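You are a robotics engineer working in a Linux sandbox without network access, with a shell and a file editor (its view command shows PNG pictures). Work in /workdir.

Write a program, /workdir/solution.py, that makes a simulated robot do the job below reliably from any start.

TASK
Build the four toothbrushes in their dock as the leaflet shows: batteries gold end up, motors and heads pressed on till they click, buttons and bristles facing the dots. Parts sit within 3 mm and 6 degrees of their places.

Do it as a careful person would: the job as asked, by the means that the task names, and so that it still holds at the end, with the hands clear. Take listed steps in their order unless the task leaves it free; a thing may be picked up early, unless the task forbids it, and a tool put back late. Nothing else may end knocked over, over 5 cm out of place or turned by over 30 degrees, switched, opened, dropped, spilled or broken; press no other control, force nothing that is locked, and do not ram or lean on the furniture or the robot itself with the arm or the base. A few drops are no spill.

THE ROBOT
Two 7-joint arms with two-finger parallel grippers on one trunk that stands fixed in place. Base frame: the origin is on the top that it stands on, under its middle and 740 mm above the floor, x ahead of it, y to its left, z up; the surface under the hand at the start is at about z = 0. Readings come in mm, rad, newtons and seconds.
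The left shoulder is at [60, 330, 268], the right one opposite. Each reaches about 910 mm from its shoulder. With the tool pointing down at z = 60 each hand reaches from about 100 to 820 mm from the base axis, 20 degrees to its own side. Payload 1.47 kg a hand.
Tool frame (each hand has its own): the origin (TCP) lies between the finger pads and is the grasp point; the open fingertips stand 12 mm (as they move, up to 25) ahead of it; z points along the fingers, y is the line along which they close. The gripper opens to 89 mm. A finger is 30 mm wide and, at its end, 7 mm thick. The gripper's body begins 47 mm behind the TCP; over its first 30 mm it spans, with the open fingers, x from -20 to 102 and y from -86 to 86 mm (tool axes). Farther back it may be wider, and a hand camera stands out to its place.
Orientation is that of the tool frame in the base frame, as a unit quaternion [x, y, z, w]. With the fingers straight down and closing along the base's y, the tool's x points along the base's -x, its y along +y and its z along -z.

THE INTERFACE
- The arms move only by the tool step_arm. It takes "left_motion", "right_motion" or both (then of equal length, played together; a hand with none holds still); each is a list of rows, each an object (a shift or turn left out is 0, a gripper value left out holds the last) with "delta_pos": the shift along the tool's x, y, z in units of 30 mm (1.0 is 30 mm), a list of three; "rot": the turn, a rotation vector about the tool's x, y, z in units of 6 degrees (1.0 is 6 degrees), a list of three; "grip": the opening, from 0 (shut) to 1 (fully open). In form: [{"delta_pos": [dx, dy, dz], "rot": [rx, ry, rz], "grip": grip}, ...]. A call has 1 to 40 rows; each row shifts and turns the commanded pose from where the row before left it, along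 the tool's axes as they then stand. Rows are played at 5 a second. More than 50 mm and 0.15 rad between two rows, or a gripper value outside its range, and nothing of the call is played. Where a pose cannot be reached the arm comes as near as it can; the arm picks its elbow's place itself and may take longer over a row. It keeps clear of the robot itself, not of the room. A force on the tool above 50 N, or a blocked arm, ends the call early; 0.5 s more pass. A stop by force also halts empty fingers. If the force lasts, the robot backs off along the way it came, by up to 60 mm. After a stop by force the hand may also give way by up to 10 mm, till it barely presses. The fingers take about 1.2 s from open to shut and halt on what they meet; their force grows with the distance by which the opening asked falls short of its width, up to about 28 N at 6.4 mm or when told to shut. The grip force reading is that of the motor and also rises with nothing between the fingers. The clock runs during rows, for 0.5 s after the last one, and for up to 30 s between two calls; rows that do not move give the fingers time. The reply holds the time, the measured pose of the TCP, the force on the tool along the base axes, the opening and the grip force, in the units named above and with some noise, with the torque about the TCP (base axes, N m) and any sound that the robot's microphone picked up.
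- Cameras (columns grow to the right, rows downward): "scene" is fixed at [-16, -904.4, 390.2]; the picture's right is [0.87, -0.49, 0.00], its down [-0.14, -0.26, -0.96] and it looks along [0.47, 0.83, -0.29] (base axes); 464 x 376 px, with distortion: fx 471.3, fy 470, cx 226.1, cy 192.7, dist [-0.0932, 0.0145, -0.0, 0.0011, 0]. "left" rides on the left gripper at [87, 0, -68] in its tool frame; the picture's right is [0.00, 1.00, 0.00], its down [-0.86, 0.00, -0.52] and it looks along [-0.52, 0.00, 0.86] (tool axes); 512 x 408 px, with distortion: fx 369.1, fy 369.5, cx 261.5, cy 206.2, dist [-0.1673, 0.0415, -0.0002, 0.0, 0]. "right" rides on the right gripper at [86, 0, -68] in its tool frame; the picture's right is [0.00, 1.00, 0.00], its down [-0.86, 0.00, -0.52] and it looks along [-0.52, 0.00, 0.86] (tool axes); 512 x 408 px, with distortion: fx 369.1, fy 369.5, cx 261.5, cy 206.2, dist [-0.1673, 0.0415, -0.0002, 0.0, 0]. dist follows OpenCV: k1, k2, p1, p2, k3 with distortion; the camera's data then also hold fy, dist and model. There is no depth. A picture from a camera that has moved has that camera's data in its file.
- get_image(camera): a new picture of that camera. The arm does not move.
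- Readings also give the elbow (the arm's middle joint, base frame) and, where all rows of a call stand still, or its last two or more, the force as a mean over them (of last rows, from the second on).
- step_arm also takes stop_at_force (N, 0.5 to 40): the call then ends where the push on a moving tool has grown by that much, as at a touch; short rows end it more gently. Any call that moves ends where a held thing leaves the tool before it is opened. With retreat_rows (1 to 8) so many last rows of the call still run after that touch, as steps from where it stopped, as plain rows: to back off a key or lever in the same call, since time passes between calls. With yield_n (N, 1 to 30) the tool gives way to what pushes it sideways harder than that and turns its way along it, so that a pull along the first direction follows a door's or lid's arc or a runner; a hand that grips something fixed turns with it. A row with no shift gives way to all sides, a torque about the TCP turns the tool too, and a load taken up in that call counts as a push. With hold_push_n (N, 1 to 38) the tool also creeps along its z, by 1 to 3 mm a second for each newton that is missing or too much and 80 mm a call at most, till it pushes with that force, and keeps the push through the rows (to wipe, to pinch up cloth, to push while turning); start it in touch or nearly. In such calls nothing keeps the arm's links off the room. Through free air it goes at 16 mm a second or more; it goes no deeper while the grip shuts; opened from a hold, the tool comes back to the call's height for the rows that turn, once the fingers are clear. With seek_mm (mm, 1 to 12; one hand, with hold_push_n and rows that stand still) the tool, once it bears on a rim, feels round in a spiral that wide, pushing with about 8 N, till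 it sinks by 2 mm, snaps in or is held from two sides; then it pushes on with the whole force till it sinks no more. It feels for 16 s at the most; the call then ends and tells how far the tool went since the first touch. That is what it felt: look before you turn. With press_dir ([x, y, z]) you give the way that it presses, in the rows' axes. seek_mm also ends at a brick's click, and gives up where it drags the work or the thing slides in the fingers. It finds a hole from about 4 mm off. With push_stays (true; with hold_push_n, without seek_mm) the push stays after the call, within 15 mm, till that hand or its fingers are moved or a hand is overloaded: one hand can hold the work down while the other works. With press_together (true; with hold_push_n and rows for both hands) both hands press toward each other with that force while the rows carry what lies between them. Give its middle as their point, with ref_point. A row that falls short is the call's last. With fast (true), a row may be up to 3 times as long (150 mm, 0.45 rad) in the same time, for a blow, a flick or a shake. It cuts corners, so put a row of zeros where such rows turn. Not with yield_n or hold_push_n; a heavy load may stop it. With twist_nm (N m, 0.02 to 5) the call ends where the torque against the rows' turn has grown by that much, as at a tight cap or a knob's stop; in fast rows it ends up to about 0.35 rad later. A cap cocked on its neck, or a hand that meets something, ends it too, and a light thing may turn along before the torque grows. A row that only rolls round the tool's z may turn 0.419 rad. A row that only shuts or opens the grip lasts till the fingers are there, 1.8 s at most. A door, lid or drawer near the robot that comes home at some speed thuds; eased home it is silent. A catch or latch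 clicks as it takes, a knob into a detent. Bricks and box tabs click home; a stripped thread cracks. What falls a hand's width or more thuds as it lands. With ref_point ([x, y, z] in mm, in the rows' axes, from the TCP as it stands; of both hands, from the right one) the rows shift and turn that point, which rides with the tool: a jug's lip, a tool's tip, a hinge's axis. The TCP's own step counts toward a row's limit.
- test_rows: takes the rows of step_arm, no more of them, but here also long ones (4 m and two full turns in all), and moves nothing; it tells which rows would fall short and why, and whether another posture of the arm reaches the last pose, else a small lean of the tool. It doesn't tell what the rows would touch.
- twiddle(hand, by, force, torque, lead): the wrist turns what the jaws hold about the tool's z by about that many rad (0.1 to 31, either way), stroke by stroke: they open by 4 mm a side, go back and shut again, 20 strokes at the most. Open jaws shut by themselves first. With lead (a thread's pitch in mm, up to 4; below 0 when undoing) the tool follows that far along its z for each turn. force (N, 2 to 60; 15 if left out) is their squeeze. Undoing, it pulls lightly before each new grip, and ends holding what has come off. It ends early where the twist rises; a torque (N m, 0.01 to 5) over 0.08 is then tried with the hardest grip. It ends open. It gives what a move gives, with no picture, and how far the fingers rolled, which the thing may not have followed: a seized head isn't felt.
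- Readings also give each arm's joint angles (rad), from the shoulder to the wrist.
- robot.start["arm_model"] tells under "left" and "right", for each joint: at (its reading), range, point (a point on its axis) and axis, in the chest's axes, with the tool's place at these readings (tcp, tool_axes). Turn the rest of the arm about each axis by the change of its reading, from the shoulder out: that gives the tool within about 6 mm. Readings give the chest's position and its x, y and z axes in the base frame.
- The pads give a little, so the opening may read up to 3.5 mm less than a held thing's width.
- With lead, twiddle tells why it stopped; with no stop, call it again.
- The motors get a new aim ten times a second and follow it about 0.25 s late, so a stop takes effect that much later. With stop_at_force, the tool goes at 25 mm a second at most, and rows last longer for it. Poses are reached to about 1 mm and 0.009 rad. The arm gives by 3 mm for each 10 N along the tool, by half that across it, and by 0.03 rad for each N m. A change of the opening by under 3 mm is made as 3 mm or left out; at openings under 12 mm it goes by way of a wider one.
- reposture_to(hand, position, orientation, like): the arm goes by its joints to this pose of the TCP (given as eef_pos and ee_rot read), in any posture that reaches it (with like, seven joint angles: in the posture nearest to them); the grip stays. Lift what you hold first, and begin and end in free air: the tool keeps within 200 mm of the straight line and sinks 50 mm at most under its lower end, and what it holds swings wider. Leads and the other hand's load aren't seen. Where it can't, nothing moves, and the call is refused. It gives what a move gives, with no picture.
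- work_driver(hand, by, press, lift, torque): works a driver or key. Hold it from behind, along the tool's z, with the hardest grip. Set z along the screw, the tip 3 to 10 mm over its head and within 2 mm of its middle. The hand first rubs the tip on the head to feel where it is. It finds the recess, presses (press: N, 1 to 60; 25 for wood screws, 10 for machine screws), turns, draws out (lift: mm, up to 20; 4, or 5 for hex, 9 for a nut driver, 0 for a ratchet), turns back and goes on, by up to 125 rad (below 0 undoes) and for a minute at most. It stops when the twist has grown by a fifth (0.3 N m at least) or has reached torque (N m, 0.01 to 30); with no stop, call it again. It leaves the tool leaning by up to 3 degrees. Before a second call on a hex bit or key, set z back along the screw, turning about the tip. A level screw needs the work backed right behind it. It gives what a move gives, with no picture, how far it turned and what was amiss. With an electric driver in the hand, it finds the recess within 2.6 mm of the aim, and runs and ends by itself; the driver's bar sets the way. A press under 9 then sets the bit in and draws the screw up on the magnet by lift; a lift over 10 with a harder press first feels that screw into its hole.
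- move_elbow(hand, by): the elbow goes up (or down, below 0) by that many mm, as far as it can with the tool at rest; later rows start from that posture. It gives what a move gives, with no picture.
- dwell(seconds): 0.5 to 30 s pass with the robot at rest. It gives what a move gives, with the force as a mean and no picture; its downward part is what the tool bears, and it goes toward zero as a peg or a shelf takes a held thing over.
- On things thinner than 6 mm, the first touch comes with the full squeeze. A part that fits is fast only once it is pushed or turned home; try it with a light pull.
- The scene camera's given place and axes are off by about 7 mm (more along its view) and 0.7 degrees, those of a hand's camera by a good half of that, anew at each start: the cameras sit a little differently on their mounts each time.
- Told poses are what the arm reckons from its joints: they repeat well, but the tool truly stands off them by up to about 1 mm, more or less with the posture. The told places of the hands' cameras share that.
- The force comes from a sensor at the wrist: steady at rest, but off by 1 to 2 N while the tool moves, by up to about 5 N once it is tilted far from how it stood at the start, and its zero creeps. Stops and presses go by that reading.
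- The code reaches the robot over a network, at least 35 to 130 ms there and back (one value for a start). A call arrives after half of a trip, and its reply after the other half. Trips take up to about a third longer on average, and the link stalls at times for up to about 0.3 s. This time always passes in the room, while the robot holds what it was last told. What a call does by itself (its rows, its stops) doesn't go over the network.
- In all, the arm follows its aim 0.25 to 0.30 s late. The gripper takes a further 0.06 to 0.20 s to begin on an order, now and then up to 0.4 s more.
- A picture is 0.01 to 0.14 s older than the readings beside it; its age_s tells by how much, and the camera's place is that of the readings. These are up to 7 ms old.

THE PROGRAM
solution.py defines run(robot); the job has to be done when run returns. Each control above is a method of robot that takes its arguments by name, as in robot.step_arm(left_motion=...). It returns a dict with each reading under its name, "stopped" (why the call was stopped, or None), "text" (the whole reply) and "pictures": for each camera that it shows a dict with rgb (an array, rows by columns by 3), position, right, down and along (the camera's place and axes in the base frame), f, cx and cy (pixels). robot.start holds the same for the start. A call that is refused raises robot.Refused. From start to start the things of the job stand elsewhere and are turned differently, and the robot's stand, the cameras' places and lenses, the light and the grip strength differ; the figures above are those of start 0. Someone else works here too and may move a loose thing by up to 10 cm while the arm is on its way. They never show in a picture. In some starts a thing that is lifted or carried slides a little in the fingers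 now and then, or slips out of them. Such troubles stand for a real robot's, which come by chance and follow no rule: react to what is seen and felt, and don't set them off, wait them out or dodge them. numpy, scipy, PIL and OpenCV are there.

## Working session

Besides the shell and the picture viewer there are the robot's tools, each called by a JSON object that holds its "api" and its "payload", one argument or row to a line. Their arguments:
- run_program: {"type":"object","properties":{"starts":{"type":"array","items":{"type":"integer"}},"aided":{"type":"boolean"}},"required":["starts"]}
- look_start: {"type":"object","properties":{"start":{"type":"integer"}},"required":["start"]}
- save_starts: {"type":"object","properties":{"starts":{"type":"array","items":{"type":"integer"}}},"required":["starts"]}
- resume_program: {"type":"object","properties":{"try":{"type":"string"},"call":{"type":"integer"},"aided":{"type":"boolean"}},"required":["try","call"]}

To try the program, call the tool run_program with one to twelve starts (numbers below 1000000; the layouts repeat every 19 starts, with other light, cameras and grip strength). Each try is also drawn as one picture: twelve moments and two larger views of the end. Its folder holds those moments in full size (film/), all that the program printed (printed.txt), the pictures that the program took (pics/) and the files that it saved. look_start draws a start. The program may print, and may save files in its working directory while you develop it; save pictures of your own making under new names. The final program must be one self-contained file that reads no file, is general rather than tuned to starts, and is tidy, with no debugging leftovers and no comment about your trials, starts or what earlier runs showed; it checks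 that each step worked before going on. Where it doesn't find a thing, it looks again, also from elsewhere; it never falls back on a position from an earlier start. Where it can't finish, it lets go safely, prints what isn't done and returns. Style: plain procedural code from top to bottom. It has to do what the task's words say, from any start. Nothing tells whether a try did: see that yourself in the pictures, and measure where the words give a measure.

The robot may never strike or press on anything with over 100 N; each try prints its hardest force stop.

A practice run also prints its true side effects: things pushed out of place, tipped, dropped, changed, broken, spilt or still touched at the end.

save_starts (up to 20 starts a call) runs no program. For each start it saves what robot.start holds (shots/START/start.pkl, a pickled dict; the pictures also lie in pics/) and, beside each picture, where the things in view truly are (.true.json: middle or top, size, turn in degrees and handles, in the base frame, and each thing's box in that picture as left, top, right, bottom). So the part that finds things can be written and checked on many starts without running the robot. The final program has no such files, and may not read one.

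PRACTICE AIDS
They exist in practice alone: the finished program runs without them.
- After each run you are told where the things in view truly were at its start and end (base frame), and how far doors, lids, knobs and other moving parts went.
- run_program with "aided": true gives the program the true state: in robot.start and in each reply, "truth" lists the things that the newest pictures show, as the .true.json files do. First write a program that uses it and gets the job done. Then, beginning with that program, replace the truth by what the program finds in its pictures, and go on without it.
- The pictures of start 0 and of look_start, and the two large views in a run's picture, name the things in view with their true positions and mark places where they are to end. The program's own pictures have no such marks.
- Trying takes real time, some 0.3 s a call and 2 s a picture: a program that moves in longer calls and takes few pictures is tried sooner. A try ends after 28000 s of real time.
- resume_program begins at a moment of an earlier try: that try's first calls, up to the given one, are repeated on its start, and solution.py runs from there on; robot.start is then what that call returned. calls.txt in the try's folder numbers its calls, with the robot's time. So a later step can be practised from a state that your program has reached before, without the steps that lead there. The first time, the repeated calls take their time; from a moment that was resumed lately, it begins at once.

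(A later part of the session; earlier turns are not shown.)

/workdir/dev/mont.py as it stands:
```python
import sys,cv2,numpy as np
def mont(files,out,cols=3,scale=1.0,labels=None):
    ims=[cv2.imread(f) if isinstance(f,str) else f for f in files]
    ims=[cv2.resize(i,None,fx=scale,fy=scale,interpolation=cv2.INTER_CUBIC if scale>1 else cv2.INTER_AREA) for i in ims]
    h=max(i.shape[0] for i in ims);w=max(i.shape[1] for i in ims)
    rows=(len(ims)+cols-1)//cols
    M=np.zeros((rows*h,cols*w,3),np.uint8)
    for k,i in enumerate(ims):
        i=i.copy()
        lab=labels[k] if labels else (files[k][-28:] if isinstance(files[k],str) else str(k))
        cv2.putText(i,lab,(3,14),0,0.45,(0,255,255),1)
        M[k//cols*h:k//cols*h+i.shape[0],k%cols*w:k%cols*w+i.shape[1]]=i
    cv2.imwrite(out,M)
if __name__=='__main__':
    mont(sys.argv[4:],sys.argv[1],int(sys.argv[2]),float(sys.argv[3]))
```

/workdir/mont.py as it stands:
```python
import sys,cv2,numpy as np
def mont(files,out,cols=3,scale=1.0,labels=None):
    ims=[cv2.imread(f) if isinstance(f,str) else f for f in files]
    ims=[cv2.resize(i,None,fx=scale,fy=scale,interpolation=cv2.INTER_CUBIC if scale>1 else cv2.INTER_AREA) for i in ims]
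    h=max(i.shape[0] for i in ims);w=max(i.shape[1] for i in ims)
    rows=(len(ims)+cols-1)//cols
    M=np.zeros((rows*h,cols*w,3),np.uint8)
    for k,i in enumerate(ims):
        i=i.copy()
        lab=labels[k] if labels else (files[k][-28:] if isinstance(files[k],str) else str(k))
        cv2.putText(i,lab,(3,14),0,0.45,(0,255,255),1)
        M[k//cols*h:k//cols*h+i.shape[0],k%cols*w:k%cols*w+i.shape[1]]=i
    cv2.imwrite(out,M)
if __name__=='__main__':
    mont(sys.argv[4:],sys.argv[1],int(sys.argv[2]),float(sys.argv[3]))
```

```bash
cd /workdir; ls; ls src dev; cat src/10_head.py
```

```text
dev
mk.sh
mont.py
pics
runs
shots
solution.py
src
start0
v
dev:
base.py
c1.py
c2.py
c3.py
cal0.py
cal1.py
cal2.py
cal3.py
cam.py
cols.pkl
dock.py
f1.py
f1.sh
f2.py
fix.pkl
h0.py
h1.py
kin.py
lib.py
m1.py
m2.py
m3.py
mktruth.py
mont.py
sheet.py
t1.py
t2.py
t3.py
t4.py
t5.py
t6.py
truth.pkl

src:
10_head.py
20_pictures.py
30_find.py
"""Builds four toothbrushes in their dock, in the order of the leaflet.

Lengths are in mm and angles in degrees, in the base frame unless a name says otherwise.
A pose is a point p and a rotation matrix R. A part's p is the middle of its lower end,
its z axis runs to its upper end, and its x axis points to the button or the bristles.
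"""
import itertools
from collections import namedtuple

import cv2
import numpy as np
from scipy.optimize import least_squares, linear_sum_assignment
from scipy.spatial.transform import Rotation

# ---------------------------------------------------------------- the things

COLOURS = ('blue', 'pink', 'orange', 'teal')
RING_FOR = {'blue': 'yellow', 'pink': 'green', 'orange': 'purple', 'teal': 'red'}

# A part is a row of cylinders. 'ends' tells which of its end faces show, 'shift' moves one toward the front.
Band = namedtuple('Band', 'low high radius paint ends shift', defaults=(None, (False, False), 0))
SHAPES = {
    'handle': [Band(0, 78, 12.5, 'own', (True, True))],
    'battery': [Band(0, 34.5, 7, 'black', (True, False)), Band(34.5, 48.5, 7, 'gold', (False, True))],
    'motor': [Band(0, 37, 12.5, 'own', (True, False)), Band(37, 46, 12.5, 'white', (False, True)),
              Band(46, 56, 5.5, None, (False, True)), Band(56, 74, 1.7, None, (False, True))],
    'ring': [Band(0, 9, 10.3, 'own', (True, True))],
    'head': [Band(0, 10, 6.5, 'own', (True, False)), Band(10, 17.5, 6.5, 'white'), Band(17.5, 48, 4.7, 'white'),
             Band(48, 76, 4.5, None, (False, True)), Band(51, 74, 5.5, 'own', (True, True), 6.3)],
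}
BODY = {'handle': 78, 'battery': 48.5, 'motor': 46, 'ring': 9, 'head': 76}  # the length that a part rests on

# The dock's frame lies on its top, amid the holes; the dots are toward its -x.
HOLES = np.array([[0, 90., 0], [0, 30, 0], [0, -30, 0], [0, -90, 0]])
DOTS = HOLES - [34, 0, 0]
BOARD_TOP, DOCK_TOP = 12, 48
LEAFLET_WIDTH, LEAFLET_HEIGHT, LEAFLET_LEAN = 420, 265, 0.466
POSTS = (((60, 330), 64, 16), ((60, 330), 47, 600), ((60, -330), 64, 16), ((60, -330), 47, 600), ((0, 0), 55, 600))

# The ranges of hue, saturation and value of each paint in white light.
PAINTS = {
    'blue': ((211, 225), (.45, 1), (.2, 9)),
    'teal': ((163, 190), (.42, 1), (.2, 9)),
    'green': ((88, 135), (.32, 1), (.2, 9)),
    'purple': ((257, 285), (.32, 1), (.22, 9)),
    'pink': ((-32, -3), (.24, .42), (.38, 9)),
    'red': ((-5, 8), (.52, 1), (.26, 9)),
    'orange': ((16, 24), (.60, 1), (.28, 9)),
    'yellow': ((45, 58), (.50, 1), (.5, 9)),
    'gold': ((36, 44), (.48, 1), (.3, 9)),
    'wood': ((27, 38), (.24, .5), (.45, 9)),
    'black': ((-180, 180), (0, 1), (0, .18)),
    'white': ((-180, 180), (0, .12), (.78, 9)),
}

S = {}  # what is known: the robot, its last readings, the cameras' corrections and the things
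RANDOM = np.random.default_rng(0)
UP = np.array([0., 0, 1])
DOWN = np.diag([-1., 1, -1])


class Trouble(Exception):
    """A step did not work out."""


# ---------------------------------------------------------------- geometry

def unit(v):
    return v / np.maximum(np.linalg.norm(v, axis=-1, keepdims=True), 1e-9)


def turn(axis, radians):
    """Rotation matrices about one axis, for one angle or many."""
    k = np.cross(np.eye(3), unit(np.array(axis, float)))
    radians = np.asarray(radians, float)[..., None, None]
    return np.eye(3) + np.sin(radians) * k + (1 - np.cos(radians)) * (k @ k)


def about_y(degrees):
    return turn([0, 1, 0], np.radians(degrees))


def about_z(degrees):
    return turn(UP, np.radians(degrees))


def heading(v):
    return np.degrees(np.arctan2(v[..., 1], v[..., 0]))


def wrap(degrees):
    return (degrees + 180) % 360 - 180


def circle(n):
    return about_z(np.arange(n) * 360 / n)[:, :, 0]


def grid(*ranges):
    return np.stack(np.meshgrid(*ranges, indexing='ij'), -1).astype(float)


def ground(X):
    """Height of what lies under these points: table, board or dock."""
    on_board = (np.abs((X - S['board'][0]) @ S['board'][1])[..., :2] < [157, 422]).all(-1)
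    on_dock = (np.abs((X - S['dock'][0]) @ S['dock'][1] + [8, 0, 0])[..., :2] < [42, 125]).all(-1)
    return np.where(on_dock, DOCK_TOP, on_board * BOARD_TOP)


def middle(part):
    return part['p'] + part['R'][:, 2] * BODY[part['kind']] / 2


def tilt_of(part):
    return np.degrees(np.arccos(np.clip(part['R'][2, 2], -1, 1)))


def name(part):
    return f"{part['colour']} {part['kind']}"


def climb(score, x, spread, rounds, brood=20):
    """Improves each row of x by random steps that shrink; gives the rows and their scores."""
    rows = np.arange(len(x))
    for k in range(rounds):
        steps = RANDOM.normal(size=(len(x), brood, x.shape[1])) * (np.arange(brood) > 0)[:, None]
        trial = x[:, None] + steps * spread[:, None] * 0.75 ** k
        scores = score(trial.reshape(-1, x.shape[1])).reshape(len(x), brood)
        x = trial[rows, scores.argmax(1)]
    return x, scores.max(1)
```

```bash
cd /workdir; cat src/20_pictures.py
```

```text
# ---------------------------------------------------------------- pictures

def fingertip(opening):
    """How far the fingertips stand ahead of the TCP."""
    return 55 * np.sqrt(1 - ((opening - 17.9) / 110) ** 2) - 30


def make_view(picture, hand, tool, opening):
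    view = {'hand': hand, 'tool': tool, 'opening': opening, 'paints': {}, 'dist': np.array(picture['dist'], float),
            'lens': (picture['f'], picture['fy'], picture['cx'], picture['cy']),
            'told_p': np.array(picture['position'], float),
            'told_R': Rotation.from_matrix(np.stack([picture[k] for k in ('right', 'down', 'along')], 1)).as_matrix(),
            'rgb': cv2.GaussianBlur(picture['rgb'].astype(np.float32) / 255, (0, 0), 0.6)}
    view['lab'] = cv2.cvtColor(view['rgb'], cv2.COLOR_RGB2Lab)
    return mount(view, S['mount'][hand])


def mount(view, correction):
    """Puts the camera where it truly sits: a shift (mm) and a turn (0.01 rad) in its own axes."""
    view['p'] = view['told_p'] + view['told_R'] @ correction[:3]
    view['R'] = view['told_R'] @ Rotation.from_rotvec(correction[3:] / 100).as_matrix()
    return view


def project(view, X):
    P = (X - view['p']) @ view['R']
    depth = np.maximum(P[..., 2], 1e-3)
    x, y = np.clip(P[..., 0] / depth, -1.5, 1.5), np.clip(P[..., 1] / depth, -1.5, 1.5)
    k1, k2, p1, p2 = view['dist'][:4]
    fx, fy, cx, cy = view['lens']
    r2 = x * x + y * y
    gain = 1 + r2 * (k1 + k2 * r2)
    return np.stack([fx * (x * gain + 2 * p1 * x * y + p2 * (r2 + 2 * x * x)) + cx,
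                     fy * (y * gain + p1 * (r2 + 2 * y * y) + 2 * p2 * x * y) + cy], -1)


def on_level(view, pixels, z):
    """Where the rays through these pixels meet a level plane."""
    fx, fy, cx, cy = view['lens']
    lens = np.array([[fx, 0, cx], [0, fy, cy], [0, 0, 1]])
    xy = cv2.undistortPointsIter(pixels[:, None], lens, view['dist'], None, None, (cv2.TERM_CRITERIA_COUNT, 20, 0))
    rays = np.c_[xy[:, 0], np.ones(len(xy))] @ view['R'].T
    return view['p'] + rays * ((z - view['p'][2]) / rays[:, 2:])


def sample(image, pixels):
    """The image at these pixels, zero outside it."""
    flat = pixels.reshape(-1, pixels.shape[-2], 2).astype(np.float32)
    return cv2.remap(image, flat, None, cv2.INTER_LINEAR).reshape(pixels.shape[:-1] + image.shape[2:])


def unlike(view, paint):
    """How far each pixel's colour is from that paint: 0 within its ranges, about 0.5 for quite another colour."""
    if paint not in view['paints']:
        hue, saturation, value = cv2.split(cv2.cvtColor(view['rgb'] / S['white'][view['hand']], cv2.COLOR_RGB2HSV))
        hues, saturations, values = PAINTS[paint]
        angle = np.radians(np.maximum(np.abs(wrap(hue - sum(hues) / 2)) - (hues[1] - hues[0]) / 2, 0))
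        along, across = saturation * np.cos(angle), saturation * np.sin(angle)
        view['paints'][paint] = np.sqrt((along - np.clip(along, *saturations)) ** 2 + (1.5 * across) ** 2
                                        + (value - np.clip(value, *values)) ** 2).astype(np.float32)
    return view['paints'][paint]


def paint_map(view, paint):
    """How much each pixel looks like that paint, from 0 to 1."""
    return np.clip(1 - unlike(view, paint) / {'black': 0.6, 'wood': 0.12}.get(paint, 0.2), 0, 1)


def blank(image, view, X, rim):
    """Blanks the convex outline of these points, and a rim of so many pixels."""
    if ((X - view['p']) @ view['R'][:, 2]).min() > 5:
        hull = cv2.convexHull(project(view, X).round().astype(np.int32))
        cv2.fillConvexPoly(image, hull, 0)
        if rim:
            cv2.polylines(image, [hull], True, 0, 2 * rim)


def band_points(part, band):
    ends = grid([band.shift], [0], [band.low, band.high]).reshape(2, 1, 3)
    return (ends + band.radius * circle(16)).reshape(-1, 3) @ part['R'].T + part['p']


def open_to_view(view, known=(), fingers=True):
    """1 where a picture shows neither the fingers nor one of the known parts, else 0."""
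    image = np.ones(view['rgb'].shape[:2], np.float32)
    p, R = view['tool']
    half, tip = view['opening'] / 2, fingertip(view['opening'])
    for side in (-1, 1) if fingers else ():
        for box in (((-15, 15), (half, half + 7), (tip, tip - 42)), ((-9, 9), (half, half + 13), (tip - 10, tip - 42)),
                    ((-15, 15), (half, half + 20), (tip - 38, -50))):
            blank(image, view, (grid(*box).reshape(-1, 3) * [1, side, 1]) @ R.T + p, 4)
    for part in known:
        for band in SHAPES[part['kind']]:
            blank(image, view, band_points(part, band), 1)
    return image


def from_above(views, images, masks, X):
    """Mean of the views' images at a grid of points; places that few views show count for less."""
    total, count = 0, 0.5
    for view, image, mask in zip(views, images, masks):
        pixels = project(view, X)
        total, count = total + sample(image * mask, pixels), count + sample(mask, pixels)
    return total / count


def find_edges(view, X, across, reach):
    """The strongest edge near each point, sought along 'across': its pixel, the search direction, its strength."""
    pixels = project(view, X)
    normal = unit(project(view, X + 0.1 * across) - pixels)
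    steps = np.arange(-reach - 1.5, reach + 1.51, 0.5)
    line = pixels[:, None] + steps[:, None] * normal[:, None]
    profile = sum(sample(view['lab'], line + k * (normal[:, None, ::-1] * [1, -1])) for k in (-1, 0, 1)) / 3
    slope = np.linalg.norm(profile[:, 4:] - profile[:, :-4], axis=2)
    before, here, after, steps = slope[:, :-2], slope[:, 1:-1], slope[:, 2:], steps[3:-3]
    peak = (here >= before) & (here >= after)
    best = (np.arange(len(X)), np.argmax(peak * here * np.exp(-0.7 * (steps / reach) ** 2), 1))
    bend = np.maximum(2 * here[best] - before[best] - after[best], 1e-6)
    offset = steps[best[1]] + 0.25 * np.clip((after[best] - before[best]) / bend, -1, 1)
    height, width = view['lab'].shape[:2]
    inside = ((line > 1) & (line < [width - 2, height - 2])).all((1, 2))
    return pixels + offset[:, None] * normal, normal, here[best] * peak.any(1) * inside


# ---------------------------------------------------------------- the dock and the cameras

def match_dock(view, centre, span, yaws, heights, mm):
    """Best match of the dock's top in one picture: its score and the dock's pose."""
    template = np.zeros((104, 270), np.float32)
    template[10:94, 10:260] = 1
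    for hole in HOLES:
        cv2.circle(template, (int(hole[1]) + 135, 60), 13, 0, -1)
        cv2.circle(template, (int(hole[1]) + 135, 26), 8, 0.6, -1)
    template = cv2.resize(template, None, fx=1 / mm, fy=1 / mm, interpolation=cv2.INTER_AREA)
    plan = grid(np.arange(-60 - span, 44 + span, mm), np.arange(-135 - span, 135 + span, mm), [0])[:, :, 0]
    plan[..., :2] += (mm - 1) / 2
    light = np.ascontiguousarray(view['lab'][..., 0])
    best = (-1, None)
    for R, dz in itertools.product(about_z(yaws), heights):
        pixels = project(view, plan @ R.T + centre + dz * UP).astype(np.float32)
        flat = cv2.remap(light, pixels, None, cv2.INTER_LINEAR, borderMode=cv2.BORDER_REPLICATE)
        _, score, _, (column, row) = cv2.minMaxLoc(cv2.matchTemplate(flat, template, cv2.TM_CCOEFF_NORMED))
        if score > best[0]:
            best = (score, (centre + R @ [row * mm - span, column * mm - span, dz], R))
    return best


def dock_marks(view, dock, mask):
    """The holes and dots that a picture shows whole: their places on the dock and their pixels."""
    ring = circle(32)
    design = np.c_[ring[:, :2], np.ones(len(ring))]
    marks, pixels = [], []
    for mark, nominal in [(hole, 13.3) for hole in HOLES] + [(dot, 8.0) for dot in DOTS]:
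        centre, radius = dock[0] + dock[1] @ mark, nominal
        for reach in (6, 3, 2):
            edge, _, strength = find_edges(view, centre + radius * ring, ring, reach)
            radial = ((on_level(view, edge, centre[2]) - centre) * ring).sum(1) - radius
            usable = weight = (strength > 4) * (sample(mask, edge) > 0.9) * 1.0
            for scale in (2, 1, 0.5, 0.3):
                x = np.linalg.lstsq(design * weight[:, None], radial * weight, rcond=None)[0]
                weight = usable / np.sqrt(1 + ((radial - design @ x) / scale) ** 4)
            centre, radius = centre + [x[0], x[1], 0], radius + x[2]
        if (weight > 0.7).mean() > 0.8 and abs(radius - nominal) < 1.5:
            marks.append(mark)
            pixels.append(project(view, centre))
    return np.array(marks), np.array(pixels)


def calibrate(hand, views):
    """Finds how this hand's camera sits on its mount, and the dock's pose, from pictures of the dock."""
    centre, R = S['dock']
    seen = []
    for view in views:
        score, dock = match_dock(view, centre, 36, heading(R[:, 0]) + np.arange(-3, 4, 3), range(-16, 17, 4), 1)
        marks, pixels = dock_marks(view, dock, open_to_view(view))
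        if score > 0.6 and len(marks) >= 3:
            seen.append((view, marks, pixels))
    if len(seen) < 4:
        raise Trouble(f'the {hand} camera does not show the dock well enough')

    def misfit(x):
        errors = [project(mount(view, x[:6]), marks @ about_z(x[9]).T + x[6:9]) - pixels for view, marks, pixels in seen]
        return np.concatenate([e.ravel() for e in errors] + [0.01 * x[:6]])

    x = least_squares(misfit, np.r_[np.zeros(6), centre, heading(R[:, 0])], loss='soft_l1', f_scale=0.5).x
    S['mount'][hand] = x[:6]
    S['dock'] = (np.array([x[6], x[7], DOCK_TOP]), about_z(x[9]))
    for view in views:
        mount(view, x[:6])


def balance(hand, views):
    """Takes the camera's exposure and colour cast from the grey mat."""
    mat = grid(np.linspace(-140, 140, 20), np.linspace(-400, 400, 40), [0]).reshape(-1, 3)
    mat = mat @ S['board'][1].T + S['board'][0]
    mat = mat[ground(mat) == BOARD_TOP]
    greys = [sample(view['rgb'], project(view, mat))[sample(open_to_view(view), project(view, mat)) > 0.99]
             for view in views]
    S['white'][hand] = (np.median(np.concatenate(greys), 0) / [0.51, 0.525, 0.55]).astype(np.float32)


def read_dots(views):
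    """The colour of the dot beside each hole."""
    dots = (DOTS[:, None] + 4 * circle(8)) @ S['dock'][1].T + S['dock'][0]
    masks = [open_to_view(view) for view in views]
    votes = [from_above(views, [paint_map(view, colour) for view in views], masks, dots).mean(1) for colour in COLOURS]
    return [COLOURS[i] for i in linear_sum_assignment(-np.array(votes).T)[1]]
```

```bash
cd /workdir; cat src/30_find.py; cat dev/h1.py; cat dev/f1.py; cat dev/f1.sh
```

```text
# ---------------------------------------------------------------- finding things

def outline(band, p, R, eye, count=6):
    """Points round a band as seen from the eye, for many poses: places, outward directions, lengths in view."""
    axis, foot = R[:, None, :, 2], (p + R[:, :, 0] * band.shift)[:, None]
    along = ((eye - foot) * axis).sum(2, keepdims=True)
    near = eye - foot - along * axis + 1e-6
    graze = np.arccos(np.minimum(band.radius / np.linalg.norm(near, axis=2, keepdims=True), 0.95))
    near = unit(near)
    beside = np.cross(axis, near)
    share = (np.arange(count)[:, None] + 0.5) / count
    points, tangents, outward = [], [], []
    for side in (-1, 1):
        radial = np.cos(graze) * near + side * np.sin(graze) * beside + 0 * share
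        points.append(foot + band.radius * radial + (band.low + share * (band.high - band.low)) * axis)
        tangents.append(axis * (band.high - band.low) + 0 * share)
        outward.append(radial)
    for side, height, shows in zip((-1, 1), (band.low, band.high), band.ends):
        facing = side * (along - height) > 0
        angle = np.where(facing & shows, np.pi + (2 * share - 1) * (np.pi - graze), (2 * share - 1) * graze)
        radial = np.cos(angle) * near + np.sin(angle) * beside
        points.append(foot + band.radius * radial + height * axis)
        tangents.append(np.cross(axis, radial) * np.pi * band.radius)
        outward.append(np.where(facing & (not shows), -radial, radial) + side * axis)
    points, tangents, outward = (np.concatenate(a, 1) for a in (points, tangents, outward))
    normal = np.cross(tangents, unit(points - eye))
    sign = np.sign((normal * outward).sum(2, keepdims=True))
    return points, unit(normal) * sign, np.linalg.norm(normal, axis=2)


def likeness(kind, colour, p, R, views, masks, soft=2.0):
    """How well the part's paints lie inside its outline and not outside, for many poses; 1 is perfect."""
    total, count = np.zeros(len(p)), np.full(len(p), 0.5)
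    for view, mask in zip(views, masks):
        rows = np.flatnonzero(sample(view['lab'], project(view, p + R[:, :, 2] * BODY[kind] / 2)[:, None]).any((1, 2)))
        gain, seen, whole = 0, 0, 0
        for band in SHAPES[kind] if len(rows) else ():
            if band.paint:
                image = unlike(view, colour if band.paint == 'own' else band.paint)
                points, normal, length = outline(band, p[rows], R[rows], view['p'], 5)
                inner = project(view, points - normal * min(soft, 0.35 * band.radius, 2 if kind == 'ring' else soft))
                outer = project(view, points + normal * soft)
                length = length * (0.4 if band.paint == 'white' else 1)
                weight = length * sample(mask, inner)
                inside, outside = sample(image, inner), 0.4 + (sample(image, outer) - 0.4) * sample(mask, outer)
                gain += (weight * (outside - inside) / (outside + 2 * inside + 0.08)).sum(1)
                seen, whole = seen + weight.sum(1), whole + length.sum(1)
        if len(rows):
            total[rows] += gain / whole
            count[rows] += seen / whole
    return total / count


def resting(kind, x):
    """Poses of a part at rest, from rows of: x and y of its middle, heading, tilt, roll and the ground's height."""
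    R = about_z(x[:, 2]) @ about_y(x[:, 3]) @ about_z(x[:, 4])
    centre = x[:, :3] * [1, 1, 0]
    rise = np.abs(R[:, 2, 2])
    centre[:, 2] = x[:, 5] + rise * BODY[kind] / 2 + np.sqrt(1 - rise ** 2) * SHAPES[kind][0].radius
    return centre - R[:, :, 2] * BODY[kind] / 2, R


def plan_grid(centre, half_size, z, mm):
    return grid(np.arange(-half_size[0], half_size[0], mm) + centre[0],
                np.arange(-half_size[1], half_size[1], mm) + centre[1], [z])[:, :, 0]


def may_hold_part(X):
    """False for points inside the robot's posts, the leaflet or the towel."""
    ok = np.ones(X.shape[:-1], bool)
    for post, radius, _ in POSTS:
        ok &= np.linalg.norm(X[..., :2] - post, axis=-1) > radius
    local = (X - S['leaflet'][0]) @ S['leaflet'][1]
    ok &= (local[..., 0] < LEAFLET_LEAN * local[..., 2]) | (np.abs(local[..., 1]) > LEAFLET_WIDTH / 2)
    for outline_xy in S['cloths']:
        cover = np.zeros((400, 800), np.float32)
        cv2.fillPoly(cover, [(outline_xy[:, ::-1] / 2.5 + [400, 50]).astype(np.int32)], 1)
        ok &= sample(cover, X[..., 1::-1] / 2.5 + [400, 50]) < 0.5
    return ok


def search(kind, colour, views, known, centre, half_size):
    """The likeliest pose of such a part in a region of the table, leaving out the known parts."""
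    masks = [open_to_view(view, known) for view in views]
    for view, mask in zip(views, masks):
        for dot in DOTS:
            blank(mask, view, (dot + 9 * circle(12)) @ S['dock'][1].T + S['dock'][0], 1)
    band = SHAPES[kind][-1 if kind == 'head' else 0]
    height = (band.low + band.high) / 2
    plan = plan_grid(centre, half_size, 0, 3)
    plan[..., 2] = ground(plan)

    def grounds_near(X):
        return ground(X[:, None] + (3 if kind == 'ring' else 8) * circle(4))

    def layer(band, z):
        images = [paint_map(view, colour if band.paint == 'own' else band.paint) for view in views]
        paint = from_above(views, images, masks, plan + z * UP)
        return cv2.GaussianBlur(paint, (0, 0), band.radius / 5) - cv2.GaussianBlur(paint, (0, 0), band.radius / 1.5)

    standing = layer(band, height) + (layer(SHAPES[kind][1], 44) if kind == 'battery' else 0)
    ways = [(standing, [0], 20), (layer(band, band.radius), [90], 14), (layer(band, 0.7 * (height + band.radius)), [30, 55], 5)]
    if kind in ('battery', 'motor'):
        ways.append((layer(band, BODY[kind] - height), [180], 8))
    starts = []
    for paint, tilts, count in ways:
        peaks = np.argwhere((paint == cv2.dilate(paint, np.ones((5, 5)))) & (paint > 0.03) & may_hold_part(plan))
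        peaks = plan[tuple(peaks[np.argsort(-paint[tuple(peaks.T)])[:count]].T)]
        for tilt in tilts:
            yaws = range(0, 360, 20) if 0 < tilt < 180 or kind == 'head' else [0]
            for yaw, roll in itertools.product(yaws, (0, 90, 180, 270) if kind == 'head' and tilt else [0]):
                offset = about_z(yaw) @ about_y(tilt) @ about_z(roll) @ [band.shift, 0, height - BODY[kind] / 2]
                for spot, levels in zip(peaks - offset, grounds_near(peaks - offset)):
                    starts += [[*spot[:2], yaw, tilt, roll, level] for level in set(levels)]
    if not starts:
        return {'kind': kind, 'colour': colour, 'score': 0}

    def score(x, soft):
        p, R = resting(kind, x)
        centres = p + R[:, :, 2] * BODY[kind] / 2
        possible = may_hold_part(centres[:, None])[:, 0] & (grounds_near(centres) == x[:, 5:]).any(1)
        doubt = np.where(x[:, 3] % 90 == 0, 0, 0.06 if kind == 'ring' else 0.25)
        return likeness(kind, colour, p, R, views, masks, soft) * (1 - doubt) * possible

    x = np.array(starts)
    scores = score(x, 4)
    way = np.where(x[:, 3] % 90 == 0, x[:, 3], 45)
    x = np.concatenate([x[way == w][np.argsort(-scores[way == w])[:6]] for w in np.unique(way)])
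    for soft, step, keep in ((3.5, 1, 8), (2, 0.4, 1)):
        spread = step * np.array([[5, 5, 12 * (kind == 'head' or tilt % 180 != 0), 10 * (tilt % 90 != 0), 0, 0]
                                  for tilt in x[:, 3]])
        x, scores = climb(lambda rows: score(rows, soft), x, spread, 6)
        x, scores = x[np.argsort(-scores)[:keep]], np.sort(scores)[::-1]
    p, R = resting(kind, x)
    return {'kind': kind, 'colour': colour, 'p': p[0], 'R': R[0], 'score': scores[0]}


def fit_edges(bands, p, R, views, masks, axes, give, reaches=(6, 3, 2)):
    """Moves a pose till the bands' outlines lie on the pictures' edges.

    'give' tells how far it may be off: mm along the columns of 'axes' and degrees about them, at the bands' middle.
    Gives the pose and the share of the outline that found its edge."""
    pivot = p + R[:, 2] * (bands[0].low + bands[-1].high) / 2
    give = np.array(give, float) * np.repeat([1, np.pi / 180], 3)
    x, agreed = np.zeros(6), 0

    def moved(x):
        spin = Rotation.from_rotvec(axes @ (x * give)[3:]).as_matrix()
        return pivot + spin @ (p - pivot) + axes @ (x * give)[:3], spin @ R

    for reach in reaches:
        p_now, R_now = moved(x)
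        edges = []
        for view, mask in zip(views, masks):
            lines = [outline(band, p_now[None], R_now[None], view['p'], 16) for band in bands]
            points, normal, length = (np.concatenate([line[i][0] for line in lines]) for i in range(3))
            pixels, across, strength = find_edges(view, points, normal, reach)
            shown = np.sqrt(np.minimum(length / 30, 2)) * (sample(mask, project(view, points)) > 0.9)
            edges.append((view, (points - p_now) @ R_now, pixels, across, shown, np.clip(strength / 8 - 0.3, 0, 1)))
        shown, clear = (np.concatenate([edge[i] for edge in edges]) for i in (4, 5))

        def errors(x):
            p_try, R_try = moved(x)
            return np.concatenate([((project(view, local @ R_try.T + p_try) - pixels) * across).sum(1)
                                   for view, local, pixels, across, _, _ in edges])

        for scale in reach * np.array([1, 0.5, 0.3, 0.25]):
            error = errors(x)
            slope = np.stack([errors(x + 0.01 * step) - error for step in np.eye(6)], 1) / 0.01
            weight = shown * clear / (1 + (error / scale) ** 2) / 1.5
            x += np.linalg.lstsq(np.r_[slope * weight[:, None], np.eye(6)], -np.r_[error * weight, x], rcond=None)[0]
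        agreed = (shown ** 2 * clear * (np.abs(errors(x)) < 1)).sum() / max((shown ** 2).sum(), 1e-6)
    return *moved(x), agreed


def find_leaflet(views):
    """The middle of the leaflet's foot and the way it leans, from where it hides the wooden table."""
    masks = [open_to_view(view) for view in views]
    woods = [paint_map(view, 'wood') for view in views]
    half = LEAFLET_WIDTH / 2
    foot = grid([0], np.linspace(-half + 8, half - 8, 30), [0]).reshape(-1, 3)
    sides = np.array([[LEAFLET_LEAN * z, side * half, z] for side in (-1, 1) for z in range(4, 60, 6)])
    outward = np.r_[np.tile([-1, 0, 0], (len(foot), 1)), np.sign(sides) * [0, 1, 0]]

    def score(x, soft):
        frames = about_z(x[:, 2]).transpose(0, 2, 1)
        outer, inner = ((np.r_[foot, sides] + k * soft * outward) @ frames + x[:, None] * [1, 1, 0] for k in (1, -1))
        return (from_above(views, woods, masks, outer) - from_above(views, woods, masks, inner)).mean(1)

    centre, R = S['board']
    x = grid(np.arange(165, 260, 6), np.arange(-120, 121, 12), np.arange(-12, 13, 3)).reshape(-1, 3)
    x = np.c_[((x * [1, 1, 0]) @ R.T + centre)[:, :2], x[:, 2] + heading(R[:, 0])]
    x = x[np.argsort(-score(x, 8))[:6]]
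    x, scores = climb(lambda rows: score(rows, 3), x, np.tile([4, 10, 1.5], (len(x), 1)), 10, 40)
    best = x[scores.argmax()]
    return best * [1, 1, 0], about_z(best[2])


def find_cloths(views):
    """Outlines of the patches of a part's colour that are too large for a part."""
    X = plan_grid(S['board'][0], (420, 660), 15, 3)
    masks = [open_to_view(view) for view in views]
    cloths = []
    for colour in COLOURS:
        patch = (from_above(views, [paint_map(view, colour) for view in views], masks, X) > 0.35).astype(np.uint8)
        patch = cv2.morphologyEx(patch, cv2.MORPH_CLOSE, np.ones((2, 2)))
        patch = cv2.morphologyEx(patch, cv2.MORPH_OPEN, cv2.getStructuringElement(cv2.MORPH_ELLIPSE, (15, 15)))
        for contour in cv2.findContours(patch, cv2.RETR_EXTERNAL, cv2.CHAIN_APPROX_SIMPLE)[0]:
            cloths.append(X[contour[:, 0, 1], contour[:, 0, 0], :2])
    return cloths


import glob,sys,pickle,time
for f in sorted(glob.glob('/workdir/src/[1-8]*.py')):exec(compile(open(f).read(),f,'exec'))
np.set_printoptions(precision=2,suppress=True,linewidth=170)
sys.path.insert(0,'/workdir/dev')
from mont import mont
TR=pickle.load(open('/workdir/dev/truth.pkl','rb'))
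def dockof(s):
    hd=[t for t in TR[s%19] if t['name']=='pink brush head'][0]['centre'];return np.array([hd[0]-30,hd[1]+190,48.])
def load(f):
    d=pickle.load(open(f,'rb'));l=d['last'];h=d['hand']
    v=make_view(d['pic'],h,(np.array(l[h+'_eef_pos']),Rotation.from_quat(l[h+'_ee_rot']).as_matrix()),l[h+'_opening']);v['f']=f;v['truth']=d.get('truth')
    return v
def bgr(v): return (v['rgb'][:,:,::-1]*255).astype(np.uint8).copy()
def draw(im,v,part,col=(0,255,0),k=1):
    for b in SHAPES[part['kind']]:
        pts=outline(b,part['p'][None],part['R'][None],v['p'],12)[0][0]
        for u in project(v,pts):cv2.circle(im,(int((u[0]+.5)*k),int((u[1]+.5)*k)),0 if k==1 else 1,col,-1)
def setup(s):
    FIX=pickle.load(open('/workdir/dev/fix.pkl','rb'))
    S.update(mount=FIX[s],white={},dock=(dockof(s),np.eye(3)),board=(dockof(s)+[32,0,-36],np.eye(3)),cloths=[])
    V=[load(f) for f in sorted(glob.glob(f'/workdir/runs/00[78]_start{s}/*_[ds]*.pkl'))]
    for h in('left','right'):balance(h,[v for v in V if v['hand']==h])
    return V
exec(open('/workdir/dev/h1.py').read())
for s in map(int,sys.argv[1:]):
    t0=time.time();A=setup(s);V=[v for v in A if 'survey' in v['f']]
    S['leaflet']=find_leaflet(V);S['cloths']=find_cloths(V)
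    print(s,read_dots(A)==list(COLOURS),(S['leaflet'][0]-dockof(s))[:2].round(),len(S['cloths']),end=' | ')
    known=[];bad=[]
    for kind,cols in(('handle',COLOURS),('motor',COLOURS),('head',COLOURS),('ring',RING_FOR.values()),('battery',['gold']*4)):
        for c in cols:
            q=search(kind,c,V,known,S['board'][0],(400,620))
            if q['score']==0:print('--',end=' ');bad.append(name(q));continue
            known.append(q);print('%d'%(q['score']*100),end=' ')
            L=SHAPES[kind][-1].high if kind!='head' else 76
            ce=q['p']+q['R'][:,2]*L/2+(q['R'][:,0]*2 if kind=='head' else 0)
            T=[t for t in TR[s%19] if t['name'].endswith(kind) and (kind=='battery' or t['name'].startswith(c))]
            if T:
                t=min(T,key=lambda t:np.linalg.norm(t['centre']-ce));e=np.linalg.norm(t['centre']-ce);dt=abs(tilt_of(q)-t['tilt'])
                if kind in('ring','handle'):dt=min(dt,abs(180-tilt_of(q)-t['tilt']))
                if e>3.5 or dt>8:bad.append(f"{name(q)} e{e:.0f} tilt {tilt_of(q):.0f}/{t['tilt']} sc {q['score']:.2f}")
        print('|',end=' ')
    print('false',[int(100*search(k,c,V,known,S['board'][0],(400,620))['score']) for k,c in(('handle','orange'),('motor','orange'),('head','orange'),('ring','yellow'),('ring','red'),('battery','gold'))],end=' ')
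    print('%.0fs'%(time.time()-t0),bad,flush=True)
    pickle.dump((known,S['leaflet'],S['cloths']),open(f'/workdir/v/found{s}.pkl','wb'))
    ims=[]
    for v in V:
        im=bgr(v)
        for q in known:draw(im,v,q)
        ims.append(im)
    mont(ims,f'/workdir/v/s{s}.png',4,1)
(python3 dev/f1.py 19 20 21 22 23 24 25 26 27 28 > v/o1.txt 2>&1 &  python3 dev/f1.py 29 30 31 32 33 34 35 36 37 > v/o2.txt 2>&1; wait); cat v/o1.txt v/o2.txt
```

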